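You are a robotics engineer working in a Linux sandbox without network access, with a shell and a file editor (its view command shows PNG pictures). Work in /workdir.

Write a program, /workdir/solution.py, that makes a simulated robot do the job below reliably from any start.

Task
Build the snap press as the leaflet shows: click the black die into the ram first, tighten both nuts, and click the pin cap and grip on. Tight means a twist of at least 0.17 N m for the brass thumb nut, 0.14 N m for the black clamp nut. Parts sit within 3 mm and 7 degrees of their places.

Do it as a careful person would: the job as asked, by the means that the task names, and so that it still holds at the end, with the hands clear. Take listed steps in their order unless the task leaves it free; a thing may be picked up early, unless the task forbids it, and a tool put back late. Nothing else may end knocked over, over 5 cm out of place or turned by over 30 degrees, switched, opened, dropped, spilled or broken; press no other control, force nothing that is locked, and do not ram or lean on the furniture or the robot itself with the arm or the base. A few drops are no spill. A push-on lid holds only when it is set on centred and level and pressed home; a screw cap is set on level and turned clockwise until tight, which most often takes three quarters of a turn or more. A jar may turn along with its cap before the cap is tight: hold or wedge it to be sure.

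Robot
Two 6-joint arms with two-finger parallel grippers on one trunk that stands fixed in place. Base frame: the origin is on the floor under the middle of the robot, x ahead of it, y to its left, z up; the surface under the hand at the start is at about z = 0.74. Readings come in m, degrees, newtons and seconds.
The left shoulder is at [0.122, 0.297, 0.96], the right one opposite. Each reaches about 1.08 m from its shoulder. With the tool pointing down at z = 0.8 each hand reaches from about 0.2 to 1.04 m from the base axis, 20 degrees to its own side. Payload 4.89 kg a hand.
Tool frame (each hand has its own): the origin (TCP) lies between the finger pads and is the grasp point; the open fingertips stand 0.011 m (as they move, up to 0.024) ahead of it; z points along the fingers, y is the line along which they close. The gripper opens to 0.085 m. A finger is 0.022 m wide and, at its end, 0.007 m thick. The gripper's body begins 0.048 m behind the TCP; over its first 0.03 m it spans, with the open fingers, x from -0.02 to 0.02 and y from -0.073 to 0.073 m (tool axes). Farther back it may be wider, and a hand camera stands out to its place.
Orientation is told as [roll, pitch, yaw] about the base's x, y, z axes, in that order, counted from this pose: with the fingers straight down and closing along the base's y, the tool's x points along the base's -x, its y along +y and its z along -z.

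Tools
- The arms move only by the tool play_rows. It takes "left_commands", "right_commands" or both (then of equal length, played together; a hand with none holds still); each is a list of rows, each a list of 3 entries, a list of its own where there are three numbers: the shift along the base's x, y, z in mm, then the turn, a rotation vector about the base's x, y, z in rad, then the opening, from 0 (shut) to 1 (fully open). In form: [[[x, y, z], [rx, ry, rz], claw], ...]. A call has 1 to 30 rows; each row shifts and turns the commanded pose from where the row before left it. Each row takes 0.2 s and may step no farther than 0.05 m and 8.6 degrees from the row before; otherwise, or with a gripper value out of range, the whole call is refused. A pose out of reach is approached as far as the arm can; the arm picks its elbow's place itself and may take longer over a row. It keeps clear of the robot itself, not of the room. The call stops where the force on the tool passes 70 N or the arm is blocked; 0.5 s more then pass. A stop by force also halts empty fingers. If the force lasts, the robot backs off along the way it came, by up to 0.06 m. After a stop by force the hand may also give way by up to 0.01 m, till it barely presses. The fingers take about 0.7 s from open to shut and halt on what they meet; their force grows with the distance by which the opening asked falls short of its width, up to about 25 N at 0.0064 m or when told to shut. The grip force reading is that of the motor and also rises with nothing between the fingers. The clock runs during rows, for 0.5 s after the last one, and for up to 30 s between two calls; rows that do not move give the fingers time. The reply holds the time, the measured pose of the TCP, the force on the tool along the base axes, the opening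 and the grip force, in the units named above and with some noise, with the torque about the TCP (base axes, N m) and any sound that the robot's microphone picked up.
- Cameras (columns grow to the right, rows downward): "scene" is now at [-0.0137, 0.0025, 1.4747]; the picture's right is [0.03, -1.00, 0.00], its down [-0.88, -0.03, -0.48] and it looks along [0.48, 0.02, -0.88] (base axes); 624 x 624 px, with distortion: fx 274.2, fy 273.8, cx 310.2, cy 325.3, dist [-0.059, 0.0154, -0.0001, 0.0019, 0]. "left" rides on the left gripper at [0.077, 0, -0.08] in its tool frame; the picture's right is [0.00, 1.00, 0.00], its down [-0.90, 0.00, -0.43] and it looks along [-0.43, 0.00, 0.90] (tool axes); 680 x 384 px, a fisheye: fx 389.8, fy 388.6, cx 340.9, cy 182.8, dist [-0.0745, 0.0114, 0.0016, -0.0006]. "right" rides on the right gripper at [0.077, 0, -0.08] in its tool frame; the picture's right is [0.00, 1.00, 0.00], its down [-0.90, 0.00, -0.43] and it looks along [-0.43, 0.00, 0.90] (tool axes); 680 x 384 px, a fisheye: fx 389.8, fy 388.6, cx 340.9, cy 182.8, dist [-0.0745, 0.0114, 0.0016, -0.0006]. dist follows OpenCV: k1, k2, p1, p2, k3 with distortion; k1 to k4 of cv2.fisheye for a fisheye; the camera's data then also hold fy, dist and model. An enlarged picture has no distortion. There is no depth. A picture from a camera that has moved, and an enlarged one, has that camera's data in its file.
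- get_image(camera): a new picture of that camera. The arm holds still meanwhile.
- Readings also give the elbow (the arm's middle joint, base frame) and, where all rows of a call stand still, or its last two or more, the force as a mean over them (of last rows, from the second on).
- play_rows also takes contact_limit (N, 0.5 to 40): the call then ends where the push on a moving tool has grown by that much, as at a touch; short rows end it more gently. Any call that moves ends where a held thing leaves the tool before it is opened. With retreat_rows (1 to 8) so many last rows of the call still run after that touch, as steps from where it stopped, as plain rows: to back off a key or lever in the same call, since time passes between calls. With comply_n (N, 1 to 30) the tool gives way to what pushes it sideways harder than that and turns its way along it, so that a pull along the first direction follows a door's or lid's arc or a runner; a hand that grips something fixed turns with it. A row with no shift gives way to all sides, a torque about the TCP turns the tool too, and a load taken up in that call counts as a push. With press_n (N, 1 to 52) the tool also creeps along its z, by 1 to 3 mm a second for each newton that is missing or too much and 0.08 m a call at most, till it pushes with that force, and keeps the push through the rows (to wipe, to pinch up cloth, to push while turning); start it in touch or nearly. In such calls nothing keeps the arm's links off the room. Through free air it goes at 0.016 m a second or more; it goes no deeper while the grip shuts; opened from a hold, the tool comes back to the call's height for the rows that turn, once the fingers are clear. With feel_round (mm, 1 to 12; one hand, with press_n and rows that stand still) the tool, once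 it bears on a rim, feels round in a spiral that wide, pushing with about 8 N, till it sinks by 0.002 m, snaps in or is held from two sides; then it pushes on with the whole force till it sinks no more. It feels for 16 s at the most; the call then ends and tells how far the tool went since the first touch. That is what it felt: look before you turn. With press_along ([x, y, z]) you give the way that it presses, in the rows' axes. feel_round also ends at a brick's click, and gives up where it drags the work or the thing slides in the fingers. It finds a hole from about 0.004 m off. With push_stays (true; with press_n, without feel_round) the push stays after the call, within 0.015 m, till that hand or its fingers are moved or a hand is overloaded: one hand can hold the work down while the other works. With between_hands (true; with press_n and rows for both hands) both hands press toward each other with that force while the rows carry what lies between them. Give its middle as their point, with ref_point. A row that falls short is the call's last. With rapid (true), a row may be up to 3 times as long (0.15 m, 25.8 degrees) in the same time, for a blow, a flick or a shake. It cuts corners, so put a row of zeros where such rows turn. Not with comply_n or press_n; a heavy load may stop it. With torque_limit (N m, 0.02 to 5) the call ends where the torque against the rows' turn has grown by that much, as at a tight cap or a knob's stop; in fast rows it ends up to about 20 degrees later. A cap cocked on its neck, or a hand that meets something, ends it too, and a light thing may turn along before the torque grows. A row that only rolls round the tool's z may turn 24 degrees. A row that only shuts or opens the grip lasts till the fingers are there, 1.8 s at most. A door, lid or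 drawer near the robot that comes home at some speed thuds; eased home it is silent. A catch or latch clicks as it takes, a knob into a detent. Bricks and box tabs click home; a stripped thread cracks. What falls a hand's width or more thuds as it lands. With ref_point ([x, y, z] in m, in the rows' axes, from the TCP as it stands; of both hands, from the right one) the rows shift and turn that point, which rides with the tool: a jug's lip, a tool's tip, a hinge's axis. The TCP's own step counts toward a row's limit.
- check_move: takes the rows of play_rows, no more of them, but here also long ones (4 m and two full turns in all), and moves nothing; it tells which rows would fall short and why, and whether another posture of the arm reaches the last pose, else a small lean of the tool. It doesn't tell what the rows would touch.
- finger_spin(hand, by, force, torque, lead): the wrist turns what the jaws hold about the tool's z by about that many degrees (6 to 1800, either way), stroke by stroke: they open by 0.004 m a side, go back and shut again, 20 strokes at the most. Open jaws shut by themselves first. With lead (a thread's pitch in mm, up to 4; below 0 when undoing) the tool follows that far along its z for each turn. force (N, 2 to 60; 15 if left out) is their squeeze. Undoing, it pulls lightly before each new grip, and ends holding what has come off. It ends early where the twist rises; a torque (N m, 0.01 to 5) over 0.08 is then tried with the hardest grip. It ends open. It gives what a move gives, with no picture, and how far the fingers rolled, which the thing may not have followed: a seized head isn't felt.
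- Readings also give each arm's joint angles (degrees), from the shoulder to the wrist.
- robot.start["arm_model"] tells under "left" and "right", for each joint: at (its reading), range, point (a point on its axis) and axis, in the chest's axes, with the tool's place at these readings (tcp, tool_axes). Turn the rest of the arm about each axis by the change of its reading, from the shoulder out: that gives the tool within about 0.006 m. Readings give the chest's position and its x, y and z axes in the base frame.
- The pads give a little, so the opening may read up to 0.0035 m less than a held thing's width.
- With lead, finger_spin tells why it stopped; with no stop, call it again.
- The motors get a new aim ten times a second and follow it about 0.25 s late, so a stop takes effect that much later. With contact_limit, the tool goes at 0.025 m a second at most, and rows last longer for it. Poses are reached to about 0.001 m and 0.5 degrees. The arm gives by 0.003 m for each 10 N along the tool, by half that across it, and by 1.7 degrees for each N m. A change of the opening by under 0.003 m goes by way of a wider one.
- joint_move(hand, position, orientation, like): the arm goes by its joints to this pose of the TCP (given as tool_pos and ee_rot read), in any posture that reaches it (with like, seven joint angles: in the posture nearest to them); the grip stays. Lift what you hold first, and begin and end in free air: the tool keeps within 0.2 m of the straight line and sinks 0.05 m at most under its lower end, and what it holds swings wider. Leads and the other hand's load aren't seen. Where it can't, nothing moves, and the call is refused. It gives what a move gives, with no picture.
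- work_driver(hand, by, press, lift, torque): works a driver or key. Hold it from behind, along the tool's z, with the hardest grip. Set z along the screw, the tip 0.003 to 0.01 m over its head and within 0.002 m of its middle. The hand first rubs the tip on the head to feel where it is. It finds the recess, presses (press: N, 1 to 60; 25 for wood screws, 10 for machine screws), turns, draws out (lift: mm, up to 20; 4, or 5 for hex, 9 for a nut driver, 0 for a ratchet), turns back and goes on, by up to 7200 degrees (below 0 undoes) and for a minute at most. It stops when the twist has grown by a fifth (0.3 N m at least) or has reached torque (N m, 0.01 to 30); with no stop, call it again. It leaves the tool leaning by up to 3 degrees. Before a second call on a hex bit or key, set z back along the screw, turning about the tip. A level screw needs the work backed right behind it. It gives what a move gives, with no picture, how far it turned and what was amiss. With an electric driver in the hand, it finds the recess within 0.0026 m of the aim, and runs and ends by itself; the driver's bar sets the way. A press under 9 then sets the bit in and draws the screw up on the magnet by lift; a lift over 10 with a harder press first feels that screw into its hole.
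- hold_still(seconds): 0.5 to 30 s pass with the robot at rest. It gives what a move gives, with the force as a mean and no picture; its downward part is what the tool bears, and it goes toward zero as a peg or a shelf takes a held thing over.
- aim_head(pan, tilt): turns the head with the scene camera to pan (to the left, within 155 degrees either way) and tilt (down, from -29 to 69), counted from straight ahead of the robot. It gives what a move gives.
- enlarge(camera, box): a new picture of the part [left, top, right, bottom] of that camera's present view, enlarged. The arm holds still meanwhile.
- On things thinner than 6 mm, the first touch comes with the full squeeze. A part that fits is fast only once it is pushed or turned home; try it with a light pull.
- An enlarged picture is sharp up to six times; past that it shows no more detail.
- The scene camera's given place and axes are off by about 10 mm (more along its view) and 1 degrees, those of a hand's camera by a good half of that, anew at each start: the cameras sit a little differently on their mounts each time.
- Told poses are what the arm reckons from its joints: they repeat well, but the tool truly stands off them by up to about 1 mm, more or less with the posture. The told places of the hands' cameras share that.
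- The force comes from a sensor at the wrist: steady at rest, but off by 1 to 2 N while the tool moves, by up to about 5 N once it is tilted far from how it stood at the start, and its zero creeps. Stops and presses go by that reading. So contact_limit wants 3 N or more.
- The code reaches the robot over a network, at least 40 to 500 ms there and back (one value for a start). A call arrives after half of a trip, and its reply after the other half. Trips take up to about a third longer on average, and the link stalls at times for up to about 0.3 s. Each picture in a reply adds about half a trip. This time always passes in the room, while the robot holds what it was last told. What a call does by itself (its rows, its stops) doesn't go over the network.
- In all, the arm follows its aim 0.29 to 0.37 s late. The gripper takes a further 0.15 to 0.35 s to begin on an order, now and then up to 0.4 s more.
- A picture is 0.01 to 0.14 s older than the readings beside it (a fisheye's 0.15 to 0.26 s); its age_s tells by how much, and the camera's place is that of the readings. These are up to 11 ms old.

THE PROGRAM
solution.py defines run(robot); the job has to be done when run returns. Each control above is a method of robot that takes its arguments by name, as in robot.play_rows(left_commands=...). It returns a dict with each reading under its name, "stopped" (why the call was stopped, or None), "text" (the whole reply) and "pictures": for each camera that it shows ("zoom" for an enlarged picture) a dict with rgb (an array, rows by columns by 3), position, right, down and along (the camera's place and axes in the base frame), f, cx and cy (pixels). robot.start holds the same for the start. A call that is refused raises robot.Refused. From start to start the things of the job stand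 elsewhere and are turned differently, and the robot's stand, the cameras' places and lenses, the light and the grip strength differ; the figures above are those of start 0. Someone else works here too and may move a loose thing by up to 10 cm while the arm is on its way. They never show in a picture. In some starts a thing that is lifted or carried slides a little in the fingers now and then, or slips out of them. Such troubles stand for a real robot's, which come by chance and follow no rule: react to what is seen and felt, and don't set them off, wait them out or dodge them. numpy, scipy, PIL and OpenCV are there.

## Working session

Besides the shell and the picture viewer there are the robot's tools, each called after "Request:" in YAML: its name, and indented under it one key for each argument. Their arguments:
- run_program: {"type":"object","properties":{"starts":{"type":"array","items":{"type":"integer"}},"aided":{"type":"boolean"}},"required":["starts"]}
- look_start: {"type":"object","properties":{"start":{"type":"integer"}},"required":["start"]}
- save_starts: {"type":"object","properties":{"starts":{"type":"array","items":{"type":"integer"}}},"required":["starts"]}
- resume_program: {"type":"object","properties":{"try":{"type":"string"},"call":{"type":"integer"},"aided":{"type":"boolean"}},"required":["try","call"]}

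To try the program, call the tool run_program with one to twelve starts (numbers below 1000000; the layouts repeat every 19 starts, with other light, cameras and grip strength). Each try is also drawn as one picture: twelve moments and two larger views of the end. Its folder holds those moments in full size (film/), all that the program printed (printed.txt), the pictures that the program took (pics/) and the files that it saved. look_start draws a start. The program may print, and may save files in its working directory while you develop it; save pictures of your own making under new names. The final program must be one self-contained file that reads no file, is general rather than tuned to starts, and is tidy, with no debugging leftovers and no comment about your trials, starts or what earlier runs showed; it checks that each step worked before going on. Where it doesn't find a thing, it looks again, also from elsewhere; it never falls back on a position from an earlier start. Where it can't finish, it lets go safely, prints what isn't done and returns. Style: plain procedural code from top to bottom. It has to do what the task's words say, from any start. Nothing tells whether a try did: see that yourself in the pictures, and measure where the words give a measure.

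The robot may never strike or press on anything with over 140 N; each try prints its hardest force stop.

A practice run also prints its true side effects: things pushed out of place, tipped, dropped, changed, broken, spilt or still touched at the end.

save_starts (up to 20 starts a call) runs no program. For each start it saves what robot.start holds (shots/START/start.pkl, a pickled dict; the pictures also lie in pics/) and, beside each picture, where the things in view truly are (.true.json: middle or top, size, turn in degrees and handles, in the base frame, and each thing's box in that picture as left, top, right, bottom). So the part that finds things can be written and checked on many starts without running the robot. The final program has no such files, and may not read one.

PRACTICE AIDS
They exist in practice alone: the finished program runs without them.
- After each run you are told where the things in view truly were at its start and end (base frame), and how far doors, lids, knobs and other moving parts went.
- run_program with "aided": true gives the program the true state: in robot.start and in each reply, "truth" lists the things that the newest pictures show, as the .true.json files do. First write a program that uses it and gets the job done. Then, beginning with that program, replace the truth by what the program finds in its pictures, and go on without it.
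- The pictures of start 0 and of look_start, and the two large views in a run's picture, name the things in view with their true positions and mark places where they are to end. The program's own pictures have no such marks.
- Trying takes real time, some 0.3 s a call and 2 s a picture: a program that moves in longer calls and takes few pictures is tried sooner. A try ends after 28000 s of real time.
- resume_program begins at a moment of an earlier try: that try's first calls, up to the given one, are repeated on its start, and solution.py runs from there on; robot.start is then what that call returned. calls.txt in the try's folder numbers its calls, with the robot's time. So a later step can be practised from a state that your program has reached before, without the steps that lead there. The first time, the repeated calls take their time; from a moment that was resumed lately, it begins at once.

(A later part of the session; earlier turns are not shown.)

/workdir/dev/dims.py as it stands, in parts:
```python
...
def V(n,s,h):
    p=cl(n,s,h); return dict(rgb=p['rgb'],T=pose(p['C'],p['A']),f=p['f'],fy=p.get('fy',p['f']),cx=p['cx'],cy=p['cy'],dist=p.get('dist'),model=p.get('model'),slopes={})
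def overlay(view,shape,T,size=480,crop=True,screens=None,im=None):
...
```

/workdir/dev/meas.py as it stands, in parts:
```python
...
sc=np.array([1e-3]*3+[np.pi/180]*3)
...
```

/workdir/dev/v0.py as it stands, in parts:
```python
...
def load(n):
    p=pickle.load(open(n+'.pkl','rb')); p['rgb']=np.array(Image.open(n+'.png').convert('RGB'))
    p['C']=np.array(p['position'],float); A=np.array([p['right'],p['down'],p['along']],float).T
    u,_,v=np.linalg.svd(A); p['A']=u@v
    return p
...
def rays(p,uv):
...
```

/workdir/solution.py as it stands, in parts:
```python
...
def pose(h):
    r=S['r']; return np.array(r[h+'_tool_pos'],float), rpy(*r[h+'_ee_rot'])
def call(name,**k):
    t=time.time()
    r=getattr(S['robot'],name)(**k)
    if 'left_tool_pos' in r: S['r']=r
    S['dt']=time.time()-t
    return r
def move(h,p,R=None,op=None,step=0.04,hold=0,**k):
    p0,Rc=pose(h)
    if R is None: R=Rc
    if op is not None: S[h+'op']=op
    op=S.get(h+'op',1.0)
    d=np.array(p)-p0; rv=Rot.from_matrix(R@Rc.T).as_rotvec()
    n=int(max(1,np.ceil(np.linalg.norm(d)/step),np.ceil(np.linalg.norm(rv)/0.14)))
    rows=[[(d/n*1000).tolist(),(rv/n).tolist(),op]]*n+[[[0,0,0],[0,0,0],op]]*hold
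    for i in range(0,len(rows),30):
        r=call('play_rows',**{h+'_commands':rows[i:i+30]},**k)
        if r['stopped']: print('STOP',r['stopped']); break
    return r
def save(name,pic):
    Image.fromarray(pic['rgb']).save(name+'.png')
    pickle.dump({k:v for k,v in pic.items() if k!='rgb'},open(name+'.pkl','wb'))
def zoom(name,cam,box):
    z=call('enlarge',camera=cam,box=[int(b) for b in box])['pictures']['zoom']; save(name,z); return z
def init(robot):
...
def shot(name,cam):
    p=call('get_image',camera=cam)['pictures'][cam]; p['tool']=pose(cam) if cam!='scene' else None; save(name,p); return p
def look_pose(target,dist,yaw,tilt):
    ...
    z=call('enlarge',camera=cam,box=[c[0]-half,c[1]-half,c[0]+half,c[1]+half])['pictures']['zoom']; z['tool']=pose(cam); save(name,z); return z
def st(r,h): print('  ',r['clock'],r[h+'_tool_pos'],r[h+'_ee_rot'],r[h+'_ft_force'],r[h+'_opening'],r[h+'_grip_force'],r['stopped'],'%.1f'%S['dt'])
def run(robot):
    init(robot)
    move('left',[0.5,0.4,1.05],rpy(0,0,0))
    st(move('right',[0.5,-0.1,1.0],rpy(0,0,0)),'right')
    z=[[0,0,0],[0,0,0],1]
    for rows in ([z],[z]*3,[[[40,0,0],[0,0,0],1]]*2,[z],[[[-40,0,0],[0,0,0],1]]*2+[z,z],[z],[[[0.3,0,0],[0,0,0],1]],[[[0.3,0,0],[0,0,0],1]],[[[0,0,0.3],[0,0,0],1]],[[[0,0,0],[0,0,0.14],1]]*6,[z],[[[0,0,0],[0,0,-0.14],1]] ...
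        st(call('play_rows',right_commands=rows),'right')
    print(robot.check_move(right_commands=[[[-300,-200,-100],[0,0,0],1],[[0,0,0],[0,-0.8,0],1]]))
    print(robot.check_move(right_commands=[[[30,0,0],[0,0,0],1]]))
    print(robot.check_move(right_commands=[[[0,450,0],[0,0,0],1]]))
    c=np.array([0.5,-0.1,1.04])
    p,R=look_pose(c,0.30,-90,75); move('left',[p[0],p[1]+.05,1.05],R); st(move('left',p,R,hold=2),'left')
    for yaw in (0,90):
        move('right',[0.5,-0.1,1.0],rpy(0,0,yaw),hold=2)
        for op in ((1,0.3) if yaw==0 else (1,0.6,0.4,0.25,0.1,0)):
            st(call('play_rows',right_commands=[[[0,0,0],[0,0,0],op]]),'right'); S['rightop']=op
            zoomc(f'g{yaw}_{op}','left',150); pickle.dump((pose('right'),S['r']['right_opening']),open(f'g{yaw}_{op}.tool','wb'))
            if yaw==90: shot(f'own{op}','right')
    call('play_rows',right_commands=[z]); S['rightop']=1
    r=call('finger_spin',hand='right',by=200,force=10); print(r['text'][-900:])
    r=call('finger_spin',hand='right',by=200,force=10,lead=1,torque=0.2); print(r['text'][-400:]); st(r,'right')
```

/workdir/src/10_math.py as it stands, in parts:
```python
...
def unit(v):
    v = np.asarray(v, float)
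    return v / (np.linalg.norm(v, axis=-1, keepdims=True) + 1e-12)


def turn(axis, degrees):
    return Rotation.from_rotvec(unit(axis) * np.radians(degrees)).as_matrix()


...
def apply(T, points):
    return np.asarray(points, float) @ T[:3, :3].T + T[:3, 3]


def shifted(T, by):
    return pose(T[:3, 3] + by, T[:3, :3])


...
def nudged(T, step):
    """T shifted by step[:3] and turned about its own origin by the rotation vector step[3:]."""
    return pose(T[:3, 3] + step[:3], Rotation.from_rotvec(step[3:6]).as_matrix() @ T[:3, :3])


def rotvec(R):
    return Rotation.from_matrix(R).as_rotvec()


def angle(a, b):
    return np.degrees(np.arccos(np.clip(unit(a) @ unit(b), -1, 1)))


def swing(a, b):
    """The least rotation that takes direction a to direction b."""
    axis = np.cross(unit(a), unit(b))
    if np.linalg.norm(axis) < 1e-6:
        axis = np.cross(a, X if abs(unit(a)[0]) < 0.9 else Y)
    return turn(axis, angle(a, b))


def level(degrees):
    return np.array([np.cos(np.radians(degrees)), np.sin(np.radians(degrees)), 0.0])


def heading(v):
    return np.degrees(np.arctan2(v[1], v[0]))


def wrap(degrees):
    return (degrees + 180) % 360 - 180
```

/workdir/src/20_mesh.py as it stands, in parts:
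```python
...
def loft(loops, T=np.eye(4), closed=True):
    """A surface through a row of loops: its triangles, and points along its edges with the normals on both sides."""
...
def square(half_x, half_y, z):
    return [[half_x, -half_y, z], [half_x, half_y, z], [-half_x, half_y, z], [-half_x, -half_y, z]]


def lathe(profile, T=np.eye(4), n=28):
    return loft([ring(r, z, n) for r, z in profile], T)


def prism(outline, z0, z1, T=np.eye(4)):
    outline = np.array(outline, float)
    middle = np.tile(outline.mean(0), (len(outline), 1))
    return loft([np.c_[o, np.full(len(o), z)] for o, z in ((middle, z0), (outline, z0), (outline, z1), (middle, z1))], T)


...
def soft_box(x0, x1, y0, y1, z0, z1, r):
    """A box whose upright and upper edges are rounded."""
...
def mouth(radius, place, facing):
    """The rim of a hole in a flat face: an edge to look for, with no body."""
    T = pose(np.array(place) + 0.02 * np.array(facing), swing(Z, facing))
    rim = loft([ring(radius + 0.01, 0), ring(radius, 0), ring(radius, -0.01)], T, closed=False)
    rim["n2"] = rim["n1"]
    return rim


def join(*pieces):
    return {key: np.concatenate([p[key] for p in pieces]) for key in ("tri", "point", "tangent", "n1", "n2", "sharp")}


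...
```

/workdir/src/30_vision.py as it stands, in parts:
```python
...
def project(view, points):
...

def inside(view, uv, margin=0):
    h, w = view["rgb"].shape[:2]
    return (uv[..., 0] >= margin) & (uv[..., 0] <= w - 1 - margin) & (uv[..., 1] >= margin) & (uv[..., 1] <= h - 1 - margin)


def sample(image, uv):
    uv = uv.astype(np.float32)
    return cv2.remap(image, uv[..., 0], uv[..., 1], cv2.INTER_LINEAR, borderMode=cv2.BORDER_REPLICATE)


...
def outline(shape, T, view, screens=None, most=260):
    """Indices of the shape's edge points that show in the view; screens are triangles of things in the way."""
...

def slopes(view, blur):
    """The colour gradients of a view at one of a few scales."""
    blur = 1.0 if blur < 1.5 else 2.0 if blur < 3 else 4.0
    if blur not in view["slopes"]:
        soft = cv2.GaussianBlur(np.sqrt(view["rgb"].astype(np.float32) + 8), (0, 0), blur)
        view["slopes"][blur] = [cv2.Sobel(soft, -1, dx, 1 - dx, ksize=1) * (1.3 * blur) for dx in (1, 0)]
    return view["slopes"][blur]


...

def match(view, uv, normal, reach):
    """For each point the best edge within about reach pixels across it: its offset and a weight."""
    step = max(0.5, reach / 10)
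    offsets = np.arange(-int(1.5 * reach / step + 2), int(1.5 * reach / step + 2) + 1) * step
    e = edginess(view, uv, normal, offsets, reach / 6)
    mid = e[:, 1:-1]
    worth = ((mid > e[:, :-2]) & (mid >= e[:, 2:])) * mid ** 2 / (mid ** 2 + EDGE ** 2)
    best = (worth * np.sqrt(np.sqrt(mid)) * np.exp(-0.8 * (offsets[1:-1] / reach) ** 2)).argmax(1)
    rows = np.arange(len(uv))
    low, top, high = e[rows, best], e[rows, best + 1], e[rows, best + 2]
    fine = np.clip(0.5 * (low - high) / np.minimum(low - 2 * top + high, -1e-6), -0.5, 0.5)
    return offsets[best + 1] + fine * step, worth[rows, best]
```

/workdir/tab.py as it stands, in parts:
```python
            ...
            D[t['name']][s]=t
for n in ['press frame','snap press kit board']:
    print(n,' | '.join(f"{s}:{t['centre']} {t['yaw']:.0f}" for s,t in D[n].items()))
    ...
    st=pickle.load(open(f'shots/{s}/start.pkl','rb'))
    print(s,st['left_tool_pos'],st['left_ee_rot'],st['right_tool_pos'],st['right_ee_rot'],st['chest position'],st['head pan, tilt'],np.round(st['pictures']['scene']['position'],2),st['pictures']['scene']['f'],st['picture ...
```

View /workdir/pics/a.png

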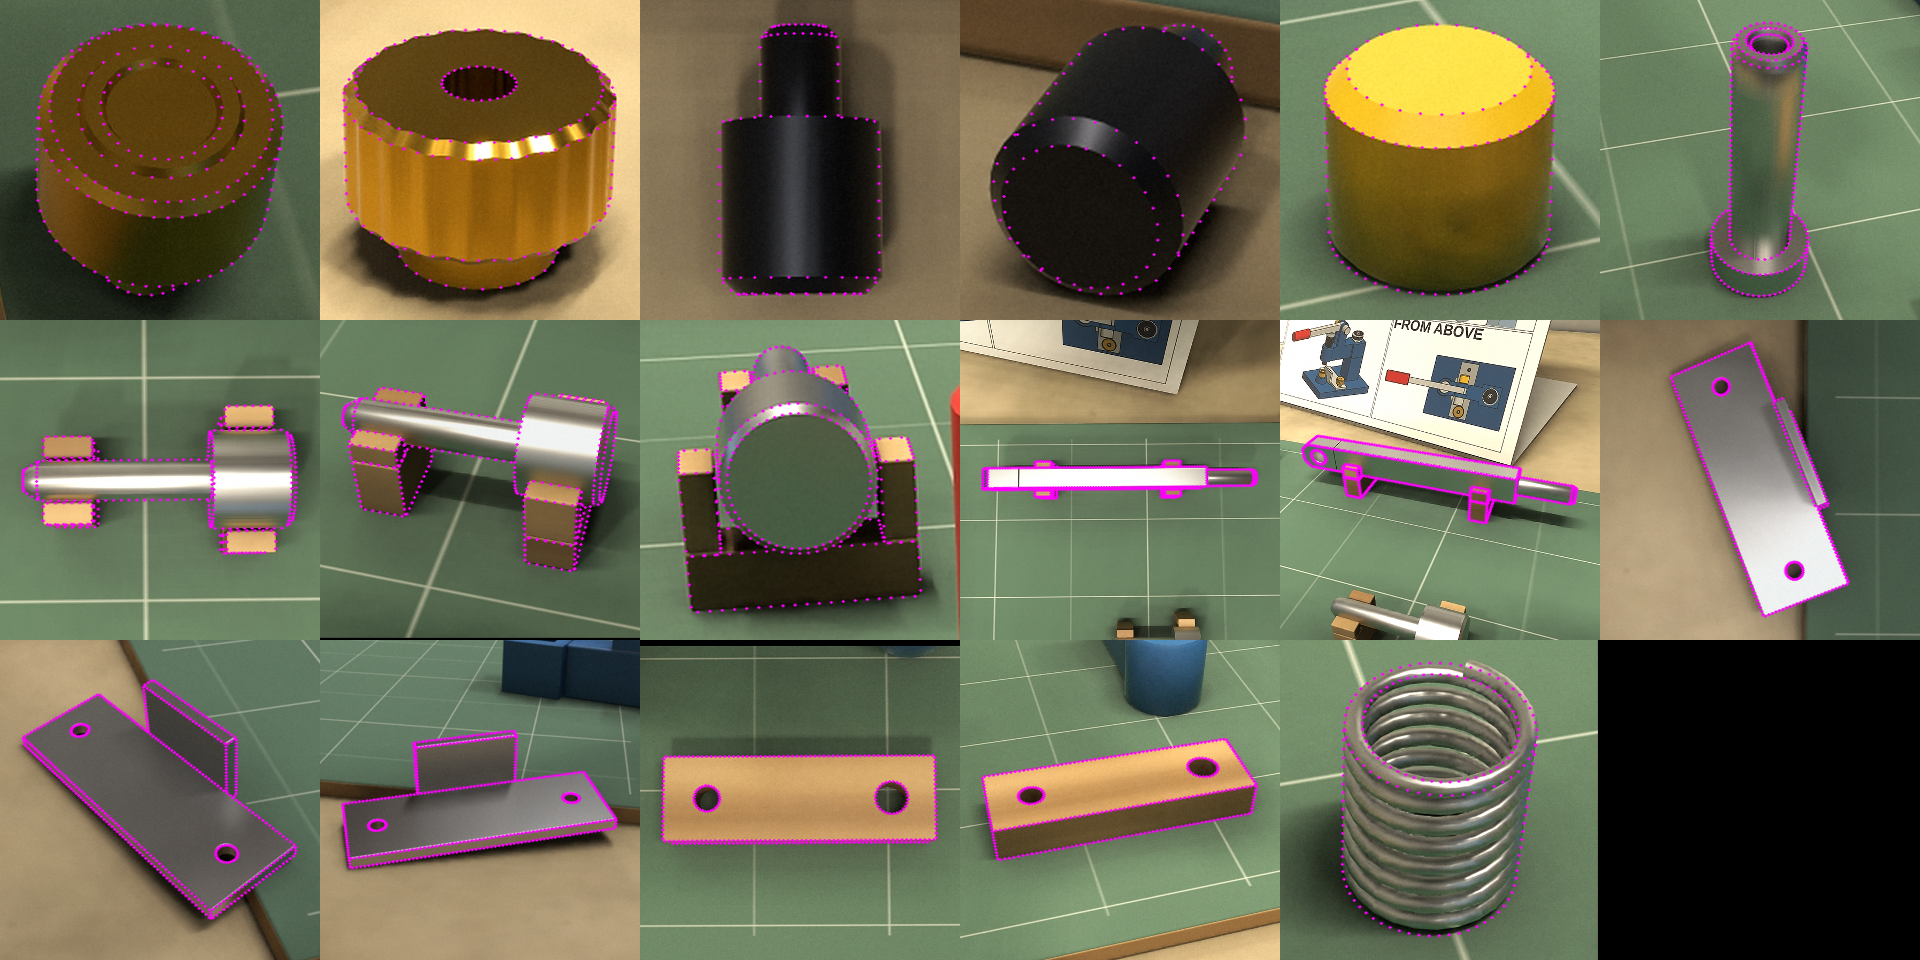

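```bash
cd /workdir; cat > src/00_head.py <<'EOF'
"""Builds the snap press from its leaflet with two arms.

Every part is found by fitting the edges of its model to camera pictures, gripped where the hand has room, measured
again in the fingers, put in place by feel, and looked at before the next step begins. Lengths are in mm.
"""
import cv2
import numpy as np
from scipy.spatial import ConvexHull
from scipy.spatial.transform import Rotation

X, Y, Z = np.eye(3)
DOWN = np.diag([-1.0, 1.0, -1.0])
HANDS = ("left", "right")
SIDE = {"left": 1, "right": -1}
OTHER = {"left": "right", "right": "left"}
EDGE = 0.45
S = {}


EOF
cat > src/25_parts.py <<'EOF'
def surface(shape, spacing):
    """Points all over a shape, about so far apart."""
    points = [shape["point"]]
    for a, b, c in shape["tri"]:
        n = int(max(np.linalg.norm(b - a), np.linalg.norm(c - a), np.linalg.norm(c - b)) / spacing) + 1
        u, v = np.tril_indices(n + 1)
        points.append(a + np.outer(u - v, b - a) / n + np.outer(v, c - a) / n)
    points = np.vstack(points)
    return points[np.unique(np.floor(points / spacing), axis=0, return_index=True)[1]]


def patch(x0, x1, z0, z1):
    """Points of a part's middle plane, y = 0, over which the two pads can bear."""
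    x, z = np.meshgrid(np.linspace(x0, x1, int((x1 - x0) / 2) + 1), np.linspace(z0, z1, int(z1 - z0) + 1))
    return np.stack([x.ravel(), 0 * x.ravel(), z.ravel()], 1)


def part(shape, colour, centre, holds, spins=False):
    """holds: (width, patch) for each place where the part can be gripped; spins: it is round about its z."""
    cloud = surface(shape, 3.0)
    return dict(shape=shape, colour=colour, centre=np.array(centre, float), holds=holds, spins=spins, cloud=cloud,
                low=cloud.min(0), high=cloud.max(0), size=np.linalg.norm(cloud - centre, axis=1).max())


def turned_part(profile, colour, centre, holds, *marks):
    holds = [(width, patch(0, 0, z0, z1)) for width, z0, z1 in holds]
    return part(join(lathe(profile), *marks), colour, [0, 0, centre], holds, spins=True)


def cradle(x, y, gap, bed, top):
    return join(box(x - gap - 4.2, x + gap + 4.2, y - 5, y + 5, 0, bed), box(x + gap, x + gap + 4.2, y - 5, y + 5, bed, top),
                box(x - gap - 4.2, x - gap, y - 5, y + 5, bed, top))


# The press's own axes: from the middle of the frame's foot, x towards the column, y to the left, z up.
UPRIGHT = pose(axes=turn(X, 90))
CHEEK = [[38 + 13 * np.cos(a), 81 + 13 * np.sin(a)] for a in np.linspace(0, np.pi, 13)] + [[25, 35], [51, 35]]
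RAM = [(0, 0), (12.1, 0), (13, 0.9), (13, 10), (8, 10), (8, 70.6), (7, 72)]
FRAME = join(soft_box(-85, 85, -60, 60, 0, 15, 3), soft_box(30, 70, -20, 20, 14, 75, 3),
             lathe([(18, 14), (18, 15), (16, 30), (6.4, 30), (5.4, 29), (5.4, 16), (0, 16)], pose([-50, 0, 0])),
             lathe([(2.95, 14), (2.95, 26), (2, 28), (0, 28)], pose([-7, 42, 0]), 16),
             lathe([(2.95, 14), (2.95, 30), (2, 32), (0, 32)], pose([-7, -42, 0]), 16),
             loft([square(*s) for s in ((11, 11, 74), (11, 11, 75), (11, 11, 105), (9, 9, 109), (0, 0, 109))], pose([50, 0, 0])),
             lathe([(4, 108), (4, 120), (3, 121), (0, 121)], pose([50, 0, 0]), 16))
BOARD = box(-170, 110, -430, 430, -9, 0)
FITTINGS = join(box(-125, -95, 134, 230, 0, 14), mouth(4.6, [-110, 214.6, 14], Z), mouth(5.8, [-110, 149.4, 14], Z),
                cradle(-30, -185, 4.6, 14, 19), cradle(-30, -222, 10.6, 8, 19),
                cradle(70, -135, 6.7, 14, 21), cradle(70, -215, 6.7, 14, 21))
GRID_X = np.array([-155.1, -105.1, -55.1, -5.1, 45.0, 95.5])
GRID_Y = np.array([-400.9, -350.2, -299.7, -249.7, -200.5, -150.1, -99.8, -49.5, -0.3,
                   49.9, 100.1, 150.5, 199.3, 249.8, 300.2, 350.8, 400.1]) - 0.4
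PARTS = {
    "black die": turned_part([(0, 0), (2.8, 0), (3.7, 1), (3.7, 9), (7.5, 9), (7.5, 23.5), (6, 25), (0, 25)],
                             "black", 15.5, [(15, 9, 23.5)]),
    "ram": turned_part(RAM + [(5, 72), (4, 71), (4, 62), (0, 62)], "steel", 29, [(26, 1, 10), (16, 10, 70)]),
    "ram with die": turned_part(RAM + [(7.5, 72), (7.5, 86.5), (6, 88), (0, 88)], "steel", 37, [(26, 1, 10), (16, 10, 70)]),
    "brass die": turned_part([(0, 0), (4.1, 0), (5.1, 1), (5.1, 12), (11, 12), (11, 23), (10, 24), (0, 24)],
                             "brass", 15.9, [(22, 12, 23)], mouth(7.5, [0, 0, 24], Z), mouth(5.5, [0, 0, 24], Z)),
    "edge guide": part(join(box(-19, 19, -55, 55, 0, 4.7), box(-23.6, -19, -22, 22, 0, 28),
                            *[mouth(3.6, [0, y, z], up) for y in (-42, 42) for z, up in ((4.7, Z), (0, -Z))]),
                       "steel", [-4.8, 0, 5], [(44, patch(-23.3, -19.3, 6, 28))]),
    "thumb nut": turned_part([(3.35, 0), (7.5, 0), (7.5, 6), (11.85, 6), (11.85, 16), (10.85, 17), (3.35, 17), (3.35, 0)],
                             "brass", 10.1, [(24, 6, 16)]),
    "head": part(join(lathe([(8.4, 0), (17, 0), (17, 35), (9.4, 35), (8.4, 34), (8.4, 0)]), soft_box(9, 83, -13.6, 13.6, 0, 35, 2),
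                      loft([square(*s) for s in ((11.5, 11.5, 0), (20, 20, 0), (20, 20, 35), (11.5, 11.5, 35), (11.5, 11.5, 0))],
                           pose([100, 0, 0])),
                      prism(CHEEK, 6.6, 13.6, UPRIGHT), prism(CHEEK, -13.6, -6.6, UPRIGHT),
                      *[mouth(5.3, [38, side * y, 81], side * way) for side in (-1, 1) for y, way in ((13.6, Y), (6.6, -Y))]),
                 "blue", [51, 0, 23], [(27.2, patch(26, 50, 50, 90))]),
    "clamp nut": turned_part([(4.4, 0), (12, 0), (12, 5), (15.8, 5), (15.8, 16), (14.8, 17), (4.4, 17), (4.4, 0)],
                             "black", 9.5, [(32, 5, 16)]),
    "spring": turned_part([(9.5, 0.6), (11.7, 0.6), (11.7, 26.8), (9.5, 26.8), (9.5, 0.6)], "steel", 13.7, [(23.4, 1, 26)]),
    "lever": part(join(prism([[-11, -3.8], [-6.8, -8], [124, -8], [124, 8], [-6.8, 8], [-11, 3.8]], -6, 6, UPRIGHT),
                       lathe([(5, 123), (5, 153), (4, 155), (0, 155)], pose(axes=swing(Z, X)), 20),
                       mouth(5.2, [0, 6, 0], Y), mouth(5.2, [0, -6, 0], -Y)),
                  "steel", [65, 0, 0], [(12, patch(50, 122, -8, 8))]),
    "pin": turned_part([(0, 0), (2.3, 0), (4, 3), (4, 38), (10, 38), (10, 53), (9, 54), (0, 54)],
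                       "steel", 38.6, [(20, 38, 53), (8, 3, 38)]),
    "cap": turned_part([(0, 11), (4.2, 11), (4.2, 1), (5.2, 0), (10, 0), (10, 15), (8, 17), (0, 17)], "yellow", 8.8, [(20, 0, 15)]),
    "grip": turned_part([(0, 30), (5.2, 30), (5.2, 1), (6.2, 0), (12, 0), (12, 58), (10, 60), (0, 60)], "red", 31, [(24, 0, 58)]),
}
CRADLED = {"lever": pose([70, -110, 22], turn(Z, -90)), "pin": pose([-30, -176, 18], swing(Z, -Y))}
LEAFLET = prism([[0, 0], [193, 0], [97, 265]], -210, 210, UPRIGHT)


EOF
python3 - <<'EOF'
s=open('/workdir/src/30_vision.py').read()
a=s.index('def slopes'); b=s.index('def match')
s=s[:a]+'''def softened(view, halvings):
    """The view's picture, evened in contrast, blurred and halved so many times."""
    levels = view["soft"]
    if not levels:
        levels.append(cv2.GaussianBlur(np.sqrt(view["rgb"].astype(np.float32) + 8), (0, 0), 0.9))
    while len(levels) <= halvings:
        levels.append(cv2.pyrDown(levels[-1]))
    return levels[halvings]


def edginess(view, uv, normal, offsets, blur):
    """How strong an edge of the right direction is, at the offsets across each point."""
    halvings = int(np.clip(np.log2(max(blur, 1) * 1.33), 0, 3))
    at = (uv[:, None] + offsets[None, :, None] * normal[:, None]) / 2 ** halvings
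    tangent = normal[:, ::-1] * [-1, 1]
    a, b, c, d = (sample(softened(view, halvings), at + 0.8 * (i * normal + j * tangent)[:, None]) for i in (1, -1) for j in (1, -1))
    return 0.8 * np.maximum(np.linalg.norm(a + b - c - d, axis=2) - np.linalg.norm(a - b + c - d, axis=2), 0)


'''+s[b:]
s=s.replace('''def inside(view''','''def rays(view, uv):
    """Unit directions in the base frame through pixels of an enlarged picture."""
    uv = np.asarray(uv, float)
    x, y = (uv[..., 0] - view["cx"]) / view["f"], (uv[..., 1] - view["cy"]) / view["fy"]
    return unit(np.stack([x, y, np.ones_like(x)], -1) @ view["T"][:3, :3].T)


def inside(view''')
open('/workdir/src/30_vision.py','w').write(s)
s=open('/workdir/dev/dims.py').read().replace('slopes={}','soft=[]')
open('/workdir/dev/dims.py','w').write(s)
EOF
cat > src/40_arm.py <<'EOF'
# ---------------------------------------------------------------- the arms and the room they need

def arm_sizes(model, chest):
    point, axis = np.array(model["point"]) * 1000, np.array(model["axis"])
    span = lambda i, j: np.linalg.norm(np.cross(point[j] - point[i], axis[1]))
    return dict(base=point[0] + chest, aside=abs((point[5] - point[0]) @ axis[1]), upper=span(1, 3), fore=span(3, 4),
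                wrist=np.linalg.norm(point[6] - point[5] - axis[6] * ((point[6] - point[5]) @ axis[6])),
                tool=abs((np.array(model["tcp"]) * 1000 - point[5]) @ axis[6]))


def posture(hand, T):
    """For tool poses (..., 4, 4): how many degrees the joints have to spare, the last joint's angle, and balls along the arm."""
    arm, mirror = S["arm"][hand], np.array([1, -SIDE[hand], 1])
    x, z = T[..., :3, 0] * mirror, T[..., :3, 2] * mirror
    w = (T[..., :3, 3] - arm["base"]) * mirror - arm["tool"] * z
    far = np.hypot(w[..., 0], w[..., 1])
    pan = np.arctan2(w[..., 1], w[..., 0]) - np.arcsin(np.minimum(arm["aside"] / far, 1))
    out = np.stack([np.cos(pan), np.sin(pan), 0 * pan], -1)
    n = np.cross(Z, out)
    a = unit(np.cross(n, z))
    w1 = w + arm["wrist"] * a - arm["aside"] * n
    reach = np.linalg.norm(w1, axis=-1)
    elbow = np.arccos(np.clip((reach ** 2 - arm["upper"] ** 2 - arm["fore"] ** 2) / (2 * arm["upper"] * arm["fore"]), -1, 1))
    lift = np.arctan2((w1 * out).sum(-1), w1[..., 2]) - np.arctan2(arm["fore"] * np.sin(elbow), arm["upper"] + arm["fore"] * np.cos(elbow))
    last = np.degrees(np.arctan2((np.cross(a, x) * z).sum(-1), (a * x).sum(-1)))
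    spare = np.min([np.degrees(elbow) - 16, 160 - np.degrees(elbow), 172 - abs(last), 70 - abs(np.degrees(np.arcsin((z * n).sum(-1)))),
                    (far - arm["aside"] - 25) / 2, np.degrees(lift) + 60], axis=0)
    bend = arm["upper"] * (np.sin(lift)[..., None] * out + np.cos(lift)[..., None] * Z)
    balls = np.stack([w + 55 * z, w, w + 50 * a, w + 100 * a, w1 + 65 * n, w1, 0.85 * w1 + 0.15 * bend, 0.7 * w1 + 0.3 * bend], -2)
    balls = balls * mirror + arm["base"]
    trunk = np.hypot(balls[..., 0], balls[..., 1]).min(-1) - 135
    return np.minimum(spare, trunk / 2), last, balls


def tip(opening):
    """How far the fingertips stand ahead of the TCP."""
    return np.sqrt(57.15 ** 2 - (opening / 2 - 5.1) ** 2) - 32.6


def gripper(opening):
    """Boxes (low, high corners) round the half of the gripper with y > 0; the first one is the pad."""
    g, t = opening / 2, tip(opening)
    return np.array([[[-11, g, t - 37.5], [11, g + 7, t]], [[-9.5, g, t - 34], [9.5, g + 14, t - 6]],
                     [[-14, g, t - 42], [14, g + 17, t - 33]], [[-17, g, t - 56], [17, min(g + 39, 77), t - 41]],
                     [[-20, min(g, 12), -50], [20, min(g + 48, 77), t - 55]], [[-20, 0, -96], [20, min(g + 58, 75), -48]],
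                     [[-38, 0, -150], [38, 38, -100]], [[-57, 0, -122], [-28, 18, -80]], [[38, 0, -130], [64, 10, -108]],
                     [[60, 0, -118], [101, 22, -81]]])


def corners(low, high):
    return np.stack([np.where([i & 1, i & 2, i & 4], high, low) for i in range(8)], -2).reshape(-1, 3)


def box_gap(points, low, high):
    """The least distance from any of the points to any of the boxes."""
    if not len(points):
        return 99.0
    gap = np.maximum(np.maximum(low[:, None] - points, points - high[:, None]), 0)
    return np.sqrt(np.einsum("bpi,bpi->bp", gap, gap).min())


def floor(points):
    """The height of the board, or of the table beside it, under the points."""
    local = apply(inv(S["press"]), points)
    return S["press"][2, 3] - 9.0 * ((abs(local[..., 0] + 30) > 141) | (abs(local[..., 1]) > 431))


def headroom(T, opening):
    """How far the gripper's lowest corner is above the board or table, for tool poses (..., 4, 4)."""
    boxes = gripper(opening)
    points = corners(boxes[:, 0], boxes[:, 1])
    points = np.vstack([points, points * [1, -1, 1]]) @ np.swapaxes(T[..., :3, :3], -1, -2) + T[..., None, :3, 3]
    return (points[..., 2] - floor(points)).min(-1)


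def obstacles(*but):
    """Points on everything that stands on the table, but for the named parts."""
    clouds = [apply(S["press"], S["fixed"]), S["leaflet"]] + S["strays"]
    return np.vstack(clouds + [apply(T, PARTS[name]["cloud"]) for name, T in S["at"].items() if name not in but])


def clearance(hand, T, opening, cloud, load=None):
    """The least gap between the cloud and the gripper, the wrist and a load given as (part's name, its pose in the tool)."""
    local = apply(inv(T), cloud)
    local = local[(np.abs(local - [20, 0, -55]) < [115, 110, 130]).all(1)]
    local[:, 1] = np.abs(local[:, 1])
    boxes = gripper(opening)
    gap = box_gap(local, boxes[:, 0], boxes[:, 1])
    balls = posture(hand, T)[2]
    tall = cloud[cloud[:, 2] > balls[:, 2].min() - 95][::3]
    gap = min(gap, box_gap(tall, balls, balls) - 62 if len(tall) else 99, balls[:, 2].min() - S["press"][2, 3] - 62)
    if load:
        shape, P = PARTS[load[0]], T @ load[1]
        lowest = apply(P, corners(shape["low"], shape["high"]))[:, 2].min() - S["press"][2, 3]
        gap = min(gap, lowest, box_gap(apply(inv(P), cloud), shape["low"][None], shape["high"][None]))
    return gap


# ---------------------------------------------------------------- moving

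def order(name, **arguments):
    reply = getattr(S["robot"], name)(**arguments)
    if "left_tool_pos" in reply:
        S["reading"] = reply
    return reply


def tool(hand):
    roll_pitch_yaw = Rotation.from_euler("xyz", S["reading"][hand + "_ee_rot"], degrees=True)
    return pose(np.array(S["reading"][hand + "_tool_pos"]) * 1000, roll_pitch_yaw.as_matrix() @ DOWN)


def opening_of(hand):
    return S["reading"][hand + "_opening"] * 1000


def force_on(hand):
    return np.array(S["reading"].get(hand + "_mean force", S["reading"][hand + "_ft_force"]), float)


def rows_along(hand, path, stride=np.inf, twist=np.inf):
    rows, last = [], S["aim"][hand]
    for T in path:
        shift, spin = T[:3, 3] - last[:3, 3], rotvec(T[:3, :3] @ last[:3, :3].T)
        n = int(max(np.linalg.norm(shift) / stride, np.degrees(np.linalg.norm(spin)) / twist)) + 1
        rows += [[(shift / n).tolist(), (spin / n).tolist(), S["claw"][hand] / 85]] * n
        last = T
    return rows


def play(hand, path, stride=45, twist=8.4, **options):
    """Moves the tool through the poses; returns the last reply."""
    rows = rows_along(hand, path, stride, twist)
    for i in range(0, len(rows), 30):
        reply = order("play_rows", **{hand + "_commands": rows[i:i + 30]}, **options)
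        if reply["stopped"]:
            break
    S["aim"][hand] = path[-1]
    off = inv(path[-1]) @ tool(hand)
    if reply["stopped"] or "press_n" in options or np.linalg.norm(off[:3, 3]) > 4 or np.linalg.norm(rotvec(off[:3, :3])) > 0.03:
        S["aim"][hand] = tool(hand)
    return reply


def set_claw(hand, opening):
    S["claw"][hand] = float(np.clip(opening, 0, 85))
    return play(hand, [S["aim"][hand]])


def settle(hand, goal):
    """Brings the measured pose of the tool to the goal, from close by."""
    for _ in range(3):
        now = tool(hand)
        step = np.r_[goal[:3, 3] - now[:3, 3], rotvec(goal[:3, :3] @ now[:3, :3].T)]
        if np.linalg.norm(step[:3]) < 0.35 and np.linalg.norm(step[3:]) < 0.005:
            break
        play(hand, [nudged(S["aim"][hand], step)] * 2, stride=12, twist=4)


def between(hand, A, B, long_way, bowed):
    """Poses from A to B, with the tool's lean and its turn about the vertical changing evenly."""
    lean = [rotvec(swing(-Z, T[:3, 2])) for T in (A, B)]
    yaw = [heading(-Rotation.from_rotvec(-v).apply(T[:3, 0])) for v, T in zip(lean, (A, B))]
    sweep = wrap(yaw[1] - yaw[0])
    sweep -= 360 * np.sign(sweep) * long_way
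    base = S["arm"][hand]["base"]
    a, b = A[:3, 3] - base, B[:3, 3] - base
    n = int(max(np.linalg.norm(b - a) / 30, abs(sweep) / 16, np.degrees(np.linalg.norm(lean[1] - lean[0])) / 8)) + 1
    path = []
    for s in np.arange(1, n + 1) / n:
        place = a + s * (b - a)
        if bowed:
            far = (1 - s) * np.hypot(*a[:2]) + s * np.hypot(*b[:2])
            place = far * level(heading(a) + s * wrap(heading(b) - heading(a))) + place[2] * Z
        path.append(pose(base + place, Rotation.from_rotvec(lean[0] + s * (lean[1] - lean[0])).as_matrix() @ turn(Z, yaw[0] + s * sweep) @ DOWN))
    return path


def reachable(hand, path):
    """Asks the robot whether the arm gets along the path without meeting the robot itself."""
    kept = [path[i] for i in np.unique(np.linspace(len(path) - 1, 0, min(len(path), 24)).astype(int))]
    try:
        return "fall short" not in order("check_move", **{hand + "_commands": rows_along(hand, kept)})["text"]
    except S["robot"].Refused:
        return False


def routes(hand, goal, cloud):
    """Clear ways from here to the goal, the lowest first: up, across and down."""
    start, load = S["aim"][hand], S["held"][hand]
    opening = max(S["claw"][hand], opening_of(hand))
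    for height in np.arange(max(start[2, 3], goal[2, 3]), S["press"][2, 3] + 420, 22):
        A, B = shifted(start, (height - start[2, 3]) * Z), shifted(goal, (height - goal[2, 3]) * Z)
        up = [shifted(start, h * Z) for h in np.arange(height - start[2, 3], 0.01, -30)[::-1]]
        down = [shifted(goal, h * Z) for h in np.arange(0, height - goal[2, 3] - 0.01, 30)[::-1]]
        margin = 14 if up or down else min(14, clearance(hand, A, opening, cloud, load) - 1, clearance(hand, B, opening, cloud, load) - 1)
        for long_way, bowed in ((0, 0), (1, 0), (0, 1), (1, 1)):
            over = between(hand, A, B, long_way, bowed)
            spare, last, _ = posture(hand, np.array([start] + up + over + down))
            if spare[1:].min() < min(-2, spare[0] - 1) or np.abs(np.diff(last)).max() > 90:
                continue
            if all(clearance(hand, T, opening, cloud, load) >= max(margin, 3) for T in [A] + over) \
                    and all(clearance(hand, T, opening, cloud) > 0.5 for T in up + down):
                yield up + [A] * bool(up) + over + [B] * bool(down) + down
                break


def travel(hand, goal, *but):
    """Takes the hand to the goal, clear of everything but the named parts; False if there is no way."""
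    load = S["held"][hand]
    cloud = obstacles(*but, *(load[:1] if load else ()))
    for _, path in zip(range(3), routes(hand, goal, cloud)):
        if reachable(hand, path):
            reply = play(hand, path + [goal], stride=32 if load else 45)
            if reply["stopped"] or np.linalg.norm(tool(hand)[:3, 3] - goal[:3, 3]) > 6:
                raise RuntimeError(f"the {hand} hand stopped on its way: {reply['stopped']}")
            return True
    return False


def waiting_pose(hand, aside=430):
    return pose([440, SIDE[hand] * aside, S["press"][2, 3] + 340], DOWN)


def go(hand, goal, *but):
    """As travel, if need be by way of the hand's waiting place; it fails where there is no way."""
    if not travel(hand, goal, *but) and not (travel(hand, waiting_pose(hand, 300), *but) and travel(hand, goal, *but)):
        raise RuntimeError(f"the {hand} hand finds no clear way")


def park(hand):
    """Takes a hand out of the way of the other one and of the scene camera."""
    goal = waiting_pose(hand, 470 + max(0, SIDE[hand] * S["press"][1, 3]))
    if np.linalg.norm(tool(hand)[:3, 3] - goal[:3, 3]) > 20:
        go(hand, goal)


# ---------------------------------------------------------------- taking pictures

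def told_pose(picture):
    u, _, v = np.linalg.svd(np.array([picture["right"], picture["down"], picture["along"]], float).T)
    return pose(np.array(picture["position"], float) * 1000, u @ v)


def view_of(camera, picture):
    """A picture with its camera's corrected pose and, for a hand's camera, the pose of the tool."""
    told = told_pose(picture)
    view = dict(camera=camera, rgb=picture["rgb"], told=told, T=told @ S["fix"][camera], soft=[], model=picture.get("model"),
                dist=picture.get("dist"), f=picture["f"], fy=picture.get("fy", picture["f"]), cx=picture["cx"] - 0.5, cy=picture["cy"] - 0.5)
    if camera in HANDS:
        view["tool"] = told @ inv(S["mount"][camera])
    return view


def whole_view(camera):
    S["lens"][camera] = view_of(camera, order("get_image", camera=camera)["pictures"][camera])
    return dict(S["lens"][camera], soft=[])


def lens_at(camera, T=None):
    """The camera's whole view, without a new picture, as it is now or with the tool at T."""
    told = S["lens"][camera]["told"] if camera == "scene" else (tool(camera) if T is None else T) @ S["mount"][camera]
    return dict(S["lens"][camera], T=told @ S["fix"][camera])


def close_view(camera, points, margin=8):
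    """An enlarged picture that takes in the points."""
    lens = lens_at(camera)
    h, w = lens["rgb"].shape[:2]
    uv = project(lens, points).clip(0, [w, h])
    half = np.clip(np.ptp(uv, axis=0).max() / 2 + margin, w / 12, h / 2)
    u, v = ((uv.min(0) + uv.max(0)) / 2).clip(half, [w - half, h - half])
    reply = order("enlarge", camera=camera, box=[int(u - half), int(v - half), int(u - half) + int(2 * half), int(v - half) + int(2 * half)])
    return view_of(camera, reply["pictures"]["zoom"])


def viewpoint(hand, target, distance, yaw, slant):
    """The tool pose from which its camera looks at the target, heading yaw, slant degrees off the vertical."""
    mount = S["mount"][hand]
    R = turn(Z, yaw) @ turn(Y, angle(mount[:3, 2], Z) - slant) @ DOWN
    return pose(target - R @ (mount[:3, 3] + distance * mount[:3, 2]), R)


def begin(robot):
    start = robot.start
    S.clear()
    S.update(robot=robot, reading=start, at={}, strays=[], leaflet=np.zeros((0, 3)), held=dict.fromkeys(HANDS),
             fix={camera: np.eye(4) for camera in HANDS + ("scene",)})
    S["aim"] = {hand: tool(hand) for hand in HANDS}
    S["claw"] = {hand: min(opening_of(hand), 85) for hand in HANDS}
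    S["arm"] = {hand: arm_sizes(start["arm_model"][hand], np.array(start["chest position"]) * 1000) for hand in HANDS}
    S["mount"] = {hand: inv(tool(hand)) @ told_pose(start["pictures"][hand]) for hand in HANDS}
    S["lens"] = {camera: view_of(camera, picture) for camera, picture in start["pictures"].items()}
    rim = BOARD["point"][BOARD["point"][:, 2] > -0.1][::2]
    S["fixed"] = np.vstack([surface(FRAME, 3.5), surface(FITTINGS, 3.0), rim])


EOF
cat > dev/devkit.py <<'EOF'

# ======================= development helpers
import pickle, time, os
from PIL import Image
np.set_printoptions(precision=2, suppress=True, linewidth=200)
TRUE={"brass die":"brass die","edge guide":"edge guide","head":"press head","spring":"return spring","ram":"ram","lever":"press lever","pin":"pivot pin","thumb nut":"brass thumb nut","clamp nut":"black clamp nut","black die":"black die","grip":"lever grip","cap":"pin cap"}
def keep(name,view):
    pickle.dump({k:v for k,v in view.items() if k not in('soft','rgb')},open(name+'.pkl','wb')); Image.fromarray(view['rgb']).save(name+'.png',compress_level=1); return view
def loadv(name):
    v=pickle.load(open(name+'.pkl','rb')); v['rgb']=np.array(Image.open(name+'.png').convert('RGB')); v['soft']=[]; return v
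def dump(name): pickle.dump({k:v for k,v in S.items() if k!='robot'},open(name+'.state','wb'))
def truth_world(truth):
    T={t['name']:t for t in truth}
    S['press']=pose(np.array(T['press frame']['centre'])*1000*[1,1,0]+[0,0,749.3])
    t=T['snap press leaflet']; S['leaflet']=apply(pose(np.array(t['centre'])*1000*[1,1,0]+[0,0,740],turn(Z,t['yaw']+90))@pose([-96.5,0,0]),surface(LEAFLET,14))
    return T
def draw(view,items,size=480,crop=None,rot=True):
    im=view['rgb'].copy(); uvs=[]
    for shape,T,*sc in items:
        i=outline(shape,T,view,sc[0] if sc else None,most=700); uvs.append(project(view,apply(T,shape['point'][i])))
    lo=np.zeros(2); w=max(im.shape)
    if crop and uvs and len(uvs[0]): uv=uvs[0]; c=(uv.max(0)+uv.min(0))/2; w=np.ptp(uv,axis=0).max()*crop+10; lo=c-w/2
    k=size/w
    if k<0.7: im=cv2.GaussianBlur(im,(0,0),0.4/k)
    im=cv2.warpAffine(im,np.array([[k,0,-lo[0]*k],[0,k,-lo[1]*k]]),(size,size if crop else int(im.shape[0]*k)),flags=cv2.INTER_CUBIC)
    for uv,col in zip(uvs,[(255,0,255),(0,255,255),(255,128,0)]*9):
        for u in (uv-lo)*k: cv2.circle(im,(int(u[0]*16),int(u[1]*16)),10,col,-1,cv2.LINE_AA,4)
    return np.ascontiguousarray(im[::-1,::-1] if rot and view['camera']!='scene' else im)
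def label(im,text):
    for k,t in enumerate(text.split('\n')):
        cv2.putText(im,t,(3,13+14*k),0,0.42,(0,0,0),3); cv2.putText(im,t,(3,13+14*k),0,0.42,(255,255,255),1)
    return im
def tile(ims,cols,name='pics/a.png'):
    h=max(i.shape[0] for i in ims); w=max(i.shape[1] for i in ims); rows=-(-len(ims)//cols)
    W=np.zeros((h*rows,w*cols,3),np.uint8)
    for k,i in enumerate(ims): W[h*(k//cols):h*(k//cols)+i.shape[0],w*(k%cols):w*(k%cols)+i.shape[1]]=i
    Image.fromarray(W).save(name)
EOF
cat > dev/all.py <<'EOF'
import glob as _g
for _f in sorted(_g.glob('/workdir/src/*.py'))+['/workdir/dev/devkit.py']: exec(compile(open(_f).read(),_f,'exec'))
EOF
cat > dev/gather.py <<'EOF'
def run(robot):
    begin(robot); T=truth_world(robot.start['truth']); P=S['press']
    S['strays']=[np.array(t['centre'])*1000+corners(-np.ones(3),np.ones(3))*max(t['size'])*400 for n,t in T.items() if n in TRUE.values()]
    pickle.dump(robot.start['truth'],open('truth.pkl','wb'))
    for h in HANDS: park(h)
    c=apply(P,[0,0,0])-S['lens']['scene']['T'][:3,3]
    order('aim_head',pan=float(heading(c)),tilt=float(90-angle(c,-Z)))
    keep('scene',whole_view('scene'))
    for i,x in enumerate((-125,150)):
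        for j,y in enumerate((405,135,-135,-405)):
            keep(f'tile{i}{j}',close_view('scene',apply(P,corners([x-140,y-140,0],[x+140,y+140,40])),2))
    for h in HANDS:
        sg=SIDE[h]; set_claw(h,45)
        for k,(y,yaw,slant,d) in enumerate([(250,0,8,400),(80,-80*sg,25,340),(60,0,45,330),(80,80*sg,22,340)]):
            g=viewpoint(h,apply(P,[-30,sg*y,0]),d,yaw,slant)
            if not travel(h,g): print('no way',h,k,posture(h,g)[0]); continue
            keep(f'{h}{k}',whole_view(h))
            if k==0:
                keep(f'{h}z',close_view(h,apply(tool(h),corners([-11,-32,0],[11,32,25]))))
                keep(f'{h}z2',close_view(h,apply(P,corners([-150,sg*y-130,0],[90,sg*y+130,0]))))
                keep(f'{h}z3',close_view(h,apply(P,corners([-140,sg*y-60,0],[-50,sg*y+30,0]))))
                pickle.dump(opening_of(h),open(h+'.op','wb'))
        park(h)
    dump('end')
EOF
cat > build.sh <<'EOF'
#!/bin/bash
# build.sh [dev file]: with a dev file, adds the helpers and that file; without, builds the final program
cd /workdir
if [ -n "$1" ]; then cat src/*.py dev/devkit.py "$@" > solution.py; else cat src/*.py > solution.py; fi
python3 -m py_compile solution.py && wc -l solution.py
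EOF
chmod +x build.sh; ./build.sh dev/gather.py
cat > dev/t11.py <<'EOF'
import time; t=time.time()
exec(open('/workdir/dev/all.py').read())
print(time.time()-t)
class Rb: start=pickle.load(open('shots/0/start.pkl','rb'))
begin(Rb); print(time.time()-t,S['arm'],len(S['fixed']),{n:len(p['cloud']) for n,p in PARTS.items()},S['mount'])
for h in HANDS: print(posture(h,tool(h))[:2])
T=pose([313.5,-49.8,918.8],turn(Y,-29.5)@DOWN); print(posture('right',T))
print(headroom.__name__,tip(85),tip(20),tip(0))
EOF
python3 dev/t11.py
```

```text
711 solution.py
0.8735549449920654
0.9806904792785645 {'left': {'base': array([ 60.2, 420. , 959.8]), 'aside': np.float64(133.93333000000004), 'upper': np.float64(425.0288614871741), 'fore': np.float64(392.0310809869723), 'wrist': np.float64(100.0780027447284), 'tool': np.float64(242.04354000000004)}, 'right': {'base': array([  60.2, -420. ,  959.8]), 'aside': np.float64(133.97544), 'upper': np.float64(425.0122911143272), 'fore': np.float64(391.9896565187219), 'wrist': np.float64(100.05898753768707), 'tool': np.float64(242.04866000000004)}} 6355 {'black die': 172, 'ram': 696, 'ram with die': 744, 'brass die': 220, 'edge guide': 1376, 'thumb nut': 276, 'head': 3745, 'clamp nut': 435, 'spring': 324, 'lever': 1026, 'pin': 374, 'cap': 252, 'grip': 806} {'left': array([[  0.  ,  -0.9 ,  -0.43,  77.16],
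       [  1.  ,   0.  ,   0.  ,  -0.7 ],
       [ -0.  ,  -0.43,   0.9 , -80.73],
       [  0.  ,   0.  ,   0.  ,   1.  ]]), 'right': array([[ -0.  ,  -0.9 ,  -0.43,  76.16],
       [  1.  ,   0.  ,  -0.  ,  -0.56],
       [  0.  ,  -0.43,   0.9 , -80.13],
       [  0.  ,   0.  ,   0.  ,   1.  ]])}
(np.float64(55.4637530102828), np.float64(-26.828356376020828))
(np.float64(63.1683579692758), np.float64(24.310581700766793))
(np.float64(23.16210346749186), np.float64(46.244099675677255), array([[ 221.39,  -49.8 , 1081.6 ],
       [ 194.31,  -49.8 , 1129.47],
       [ 164.21,  -85.91, 1112.44],
       [ 134.12, -122.03, 1095.41],
       [ 187.07, -166.23, 1095.39],
       [ 237.  , -207.84, 1095.39],
       [ 211.6 , -238.33, 1138.78],
       [ 186.19, -268.81, 1182.17]]))
headroom 10.612989945154219 24.339551280283196 24.32198608622155
```

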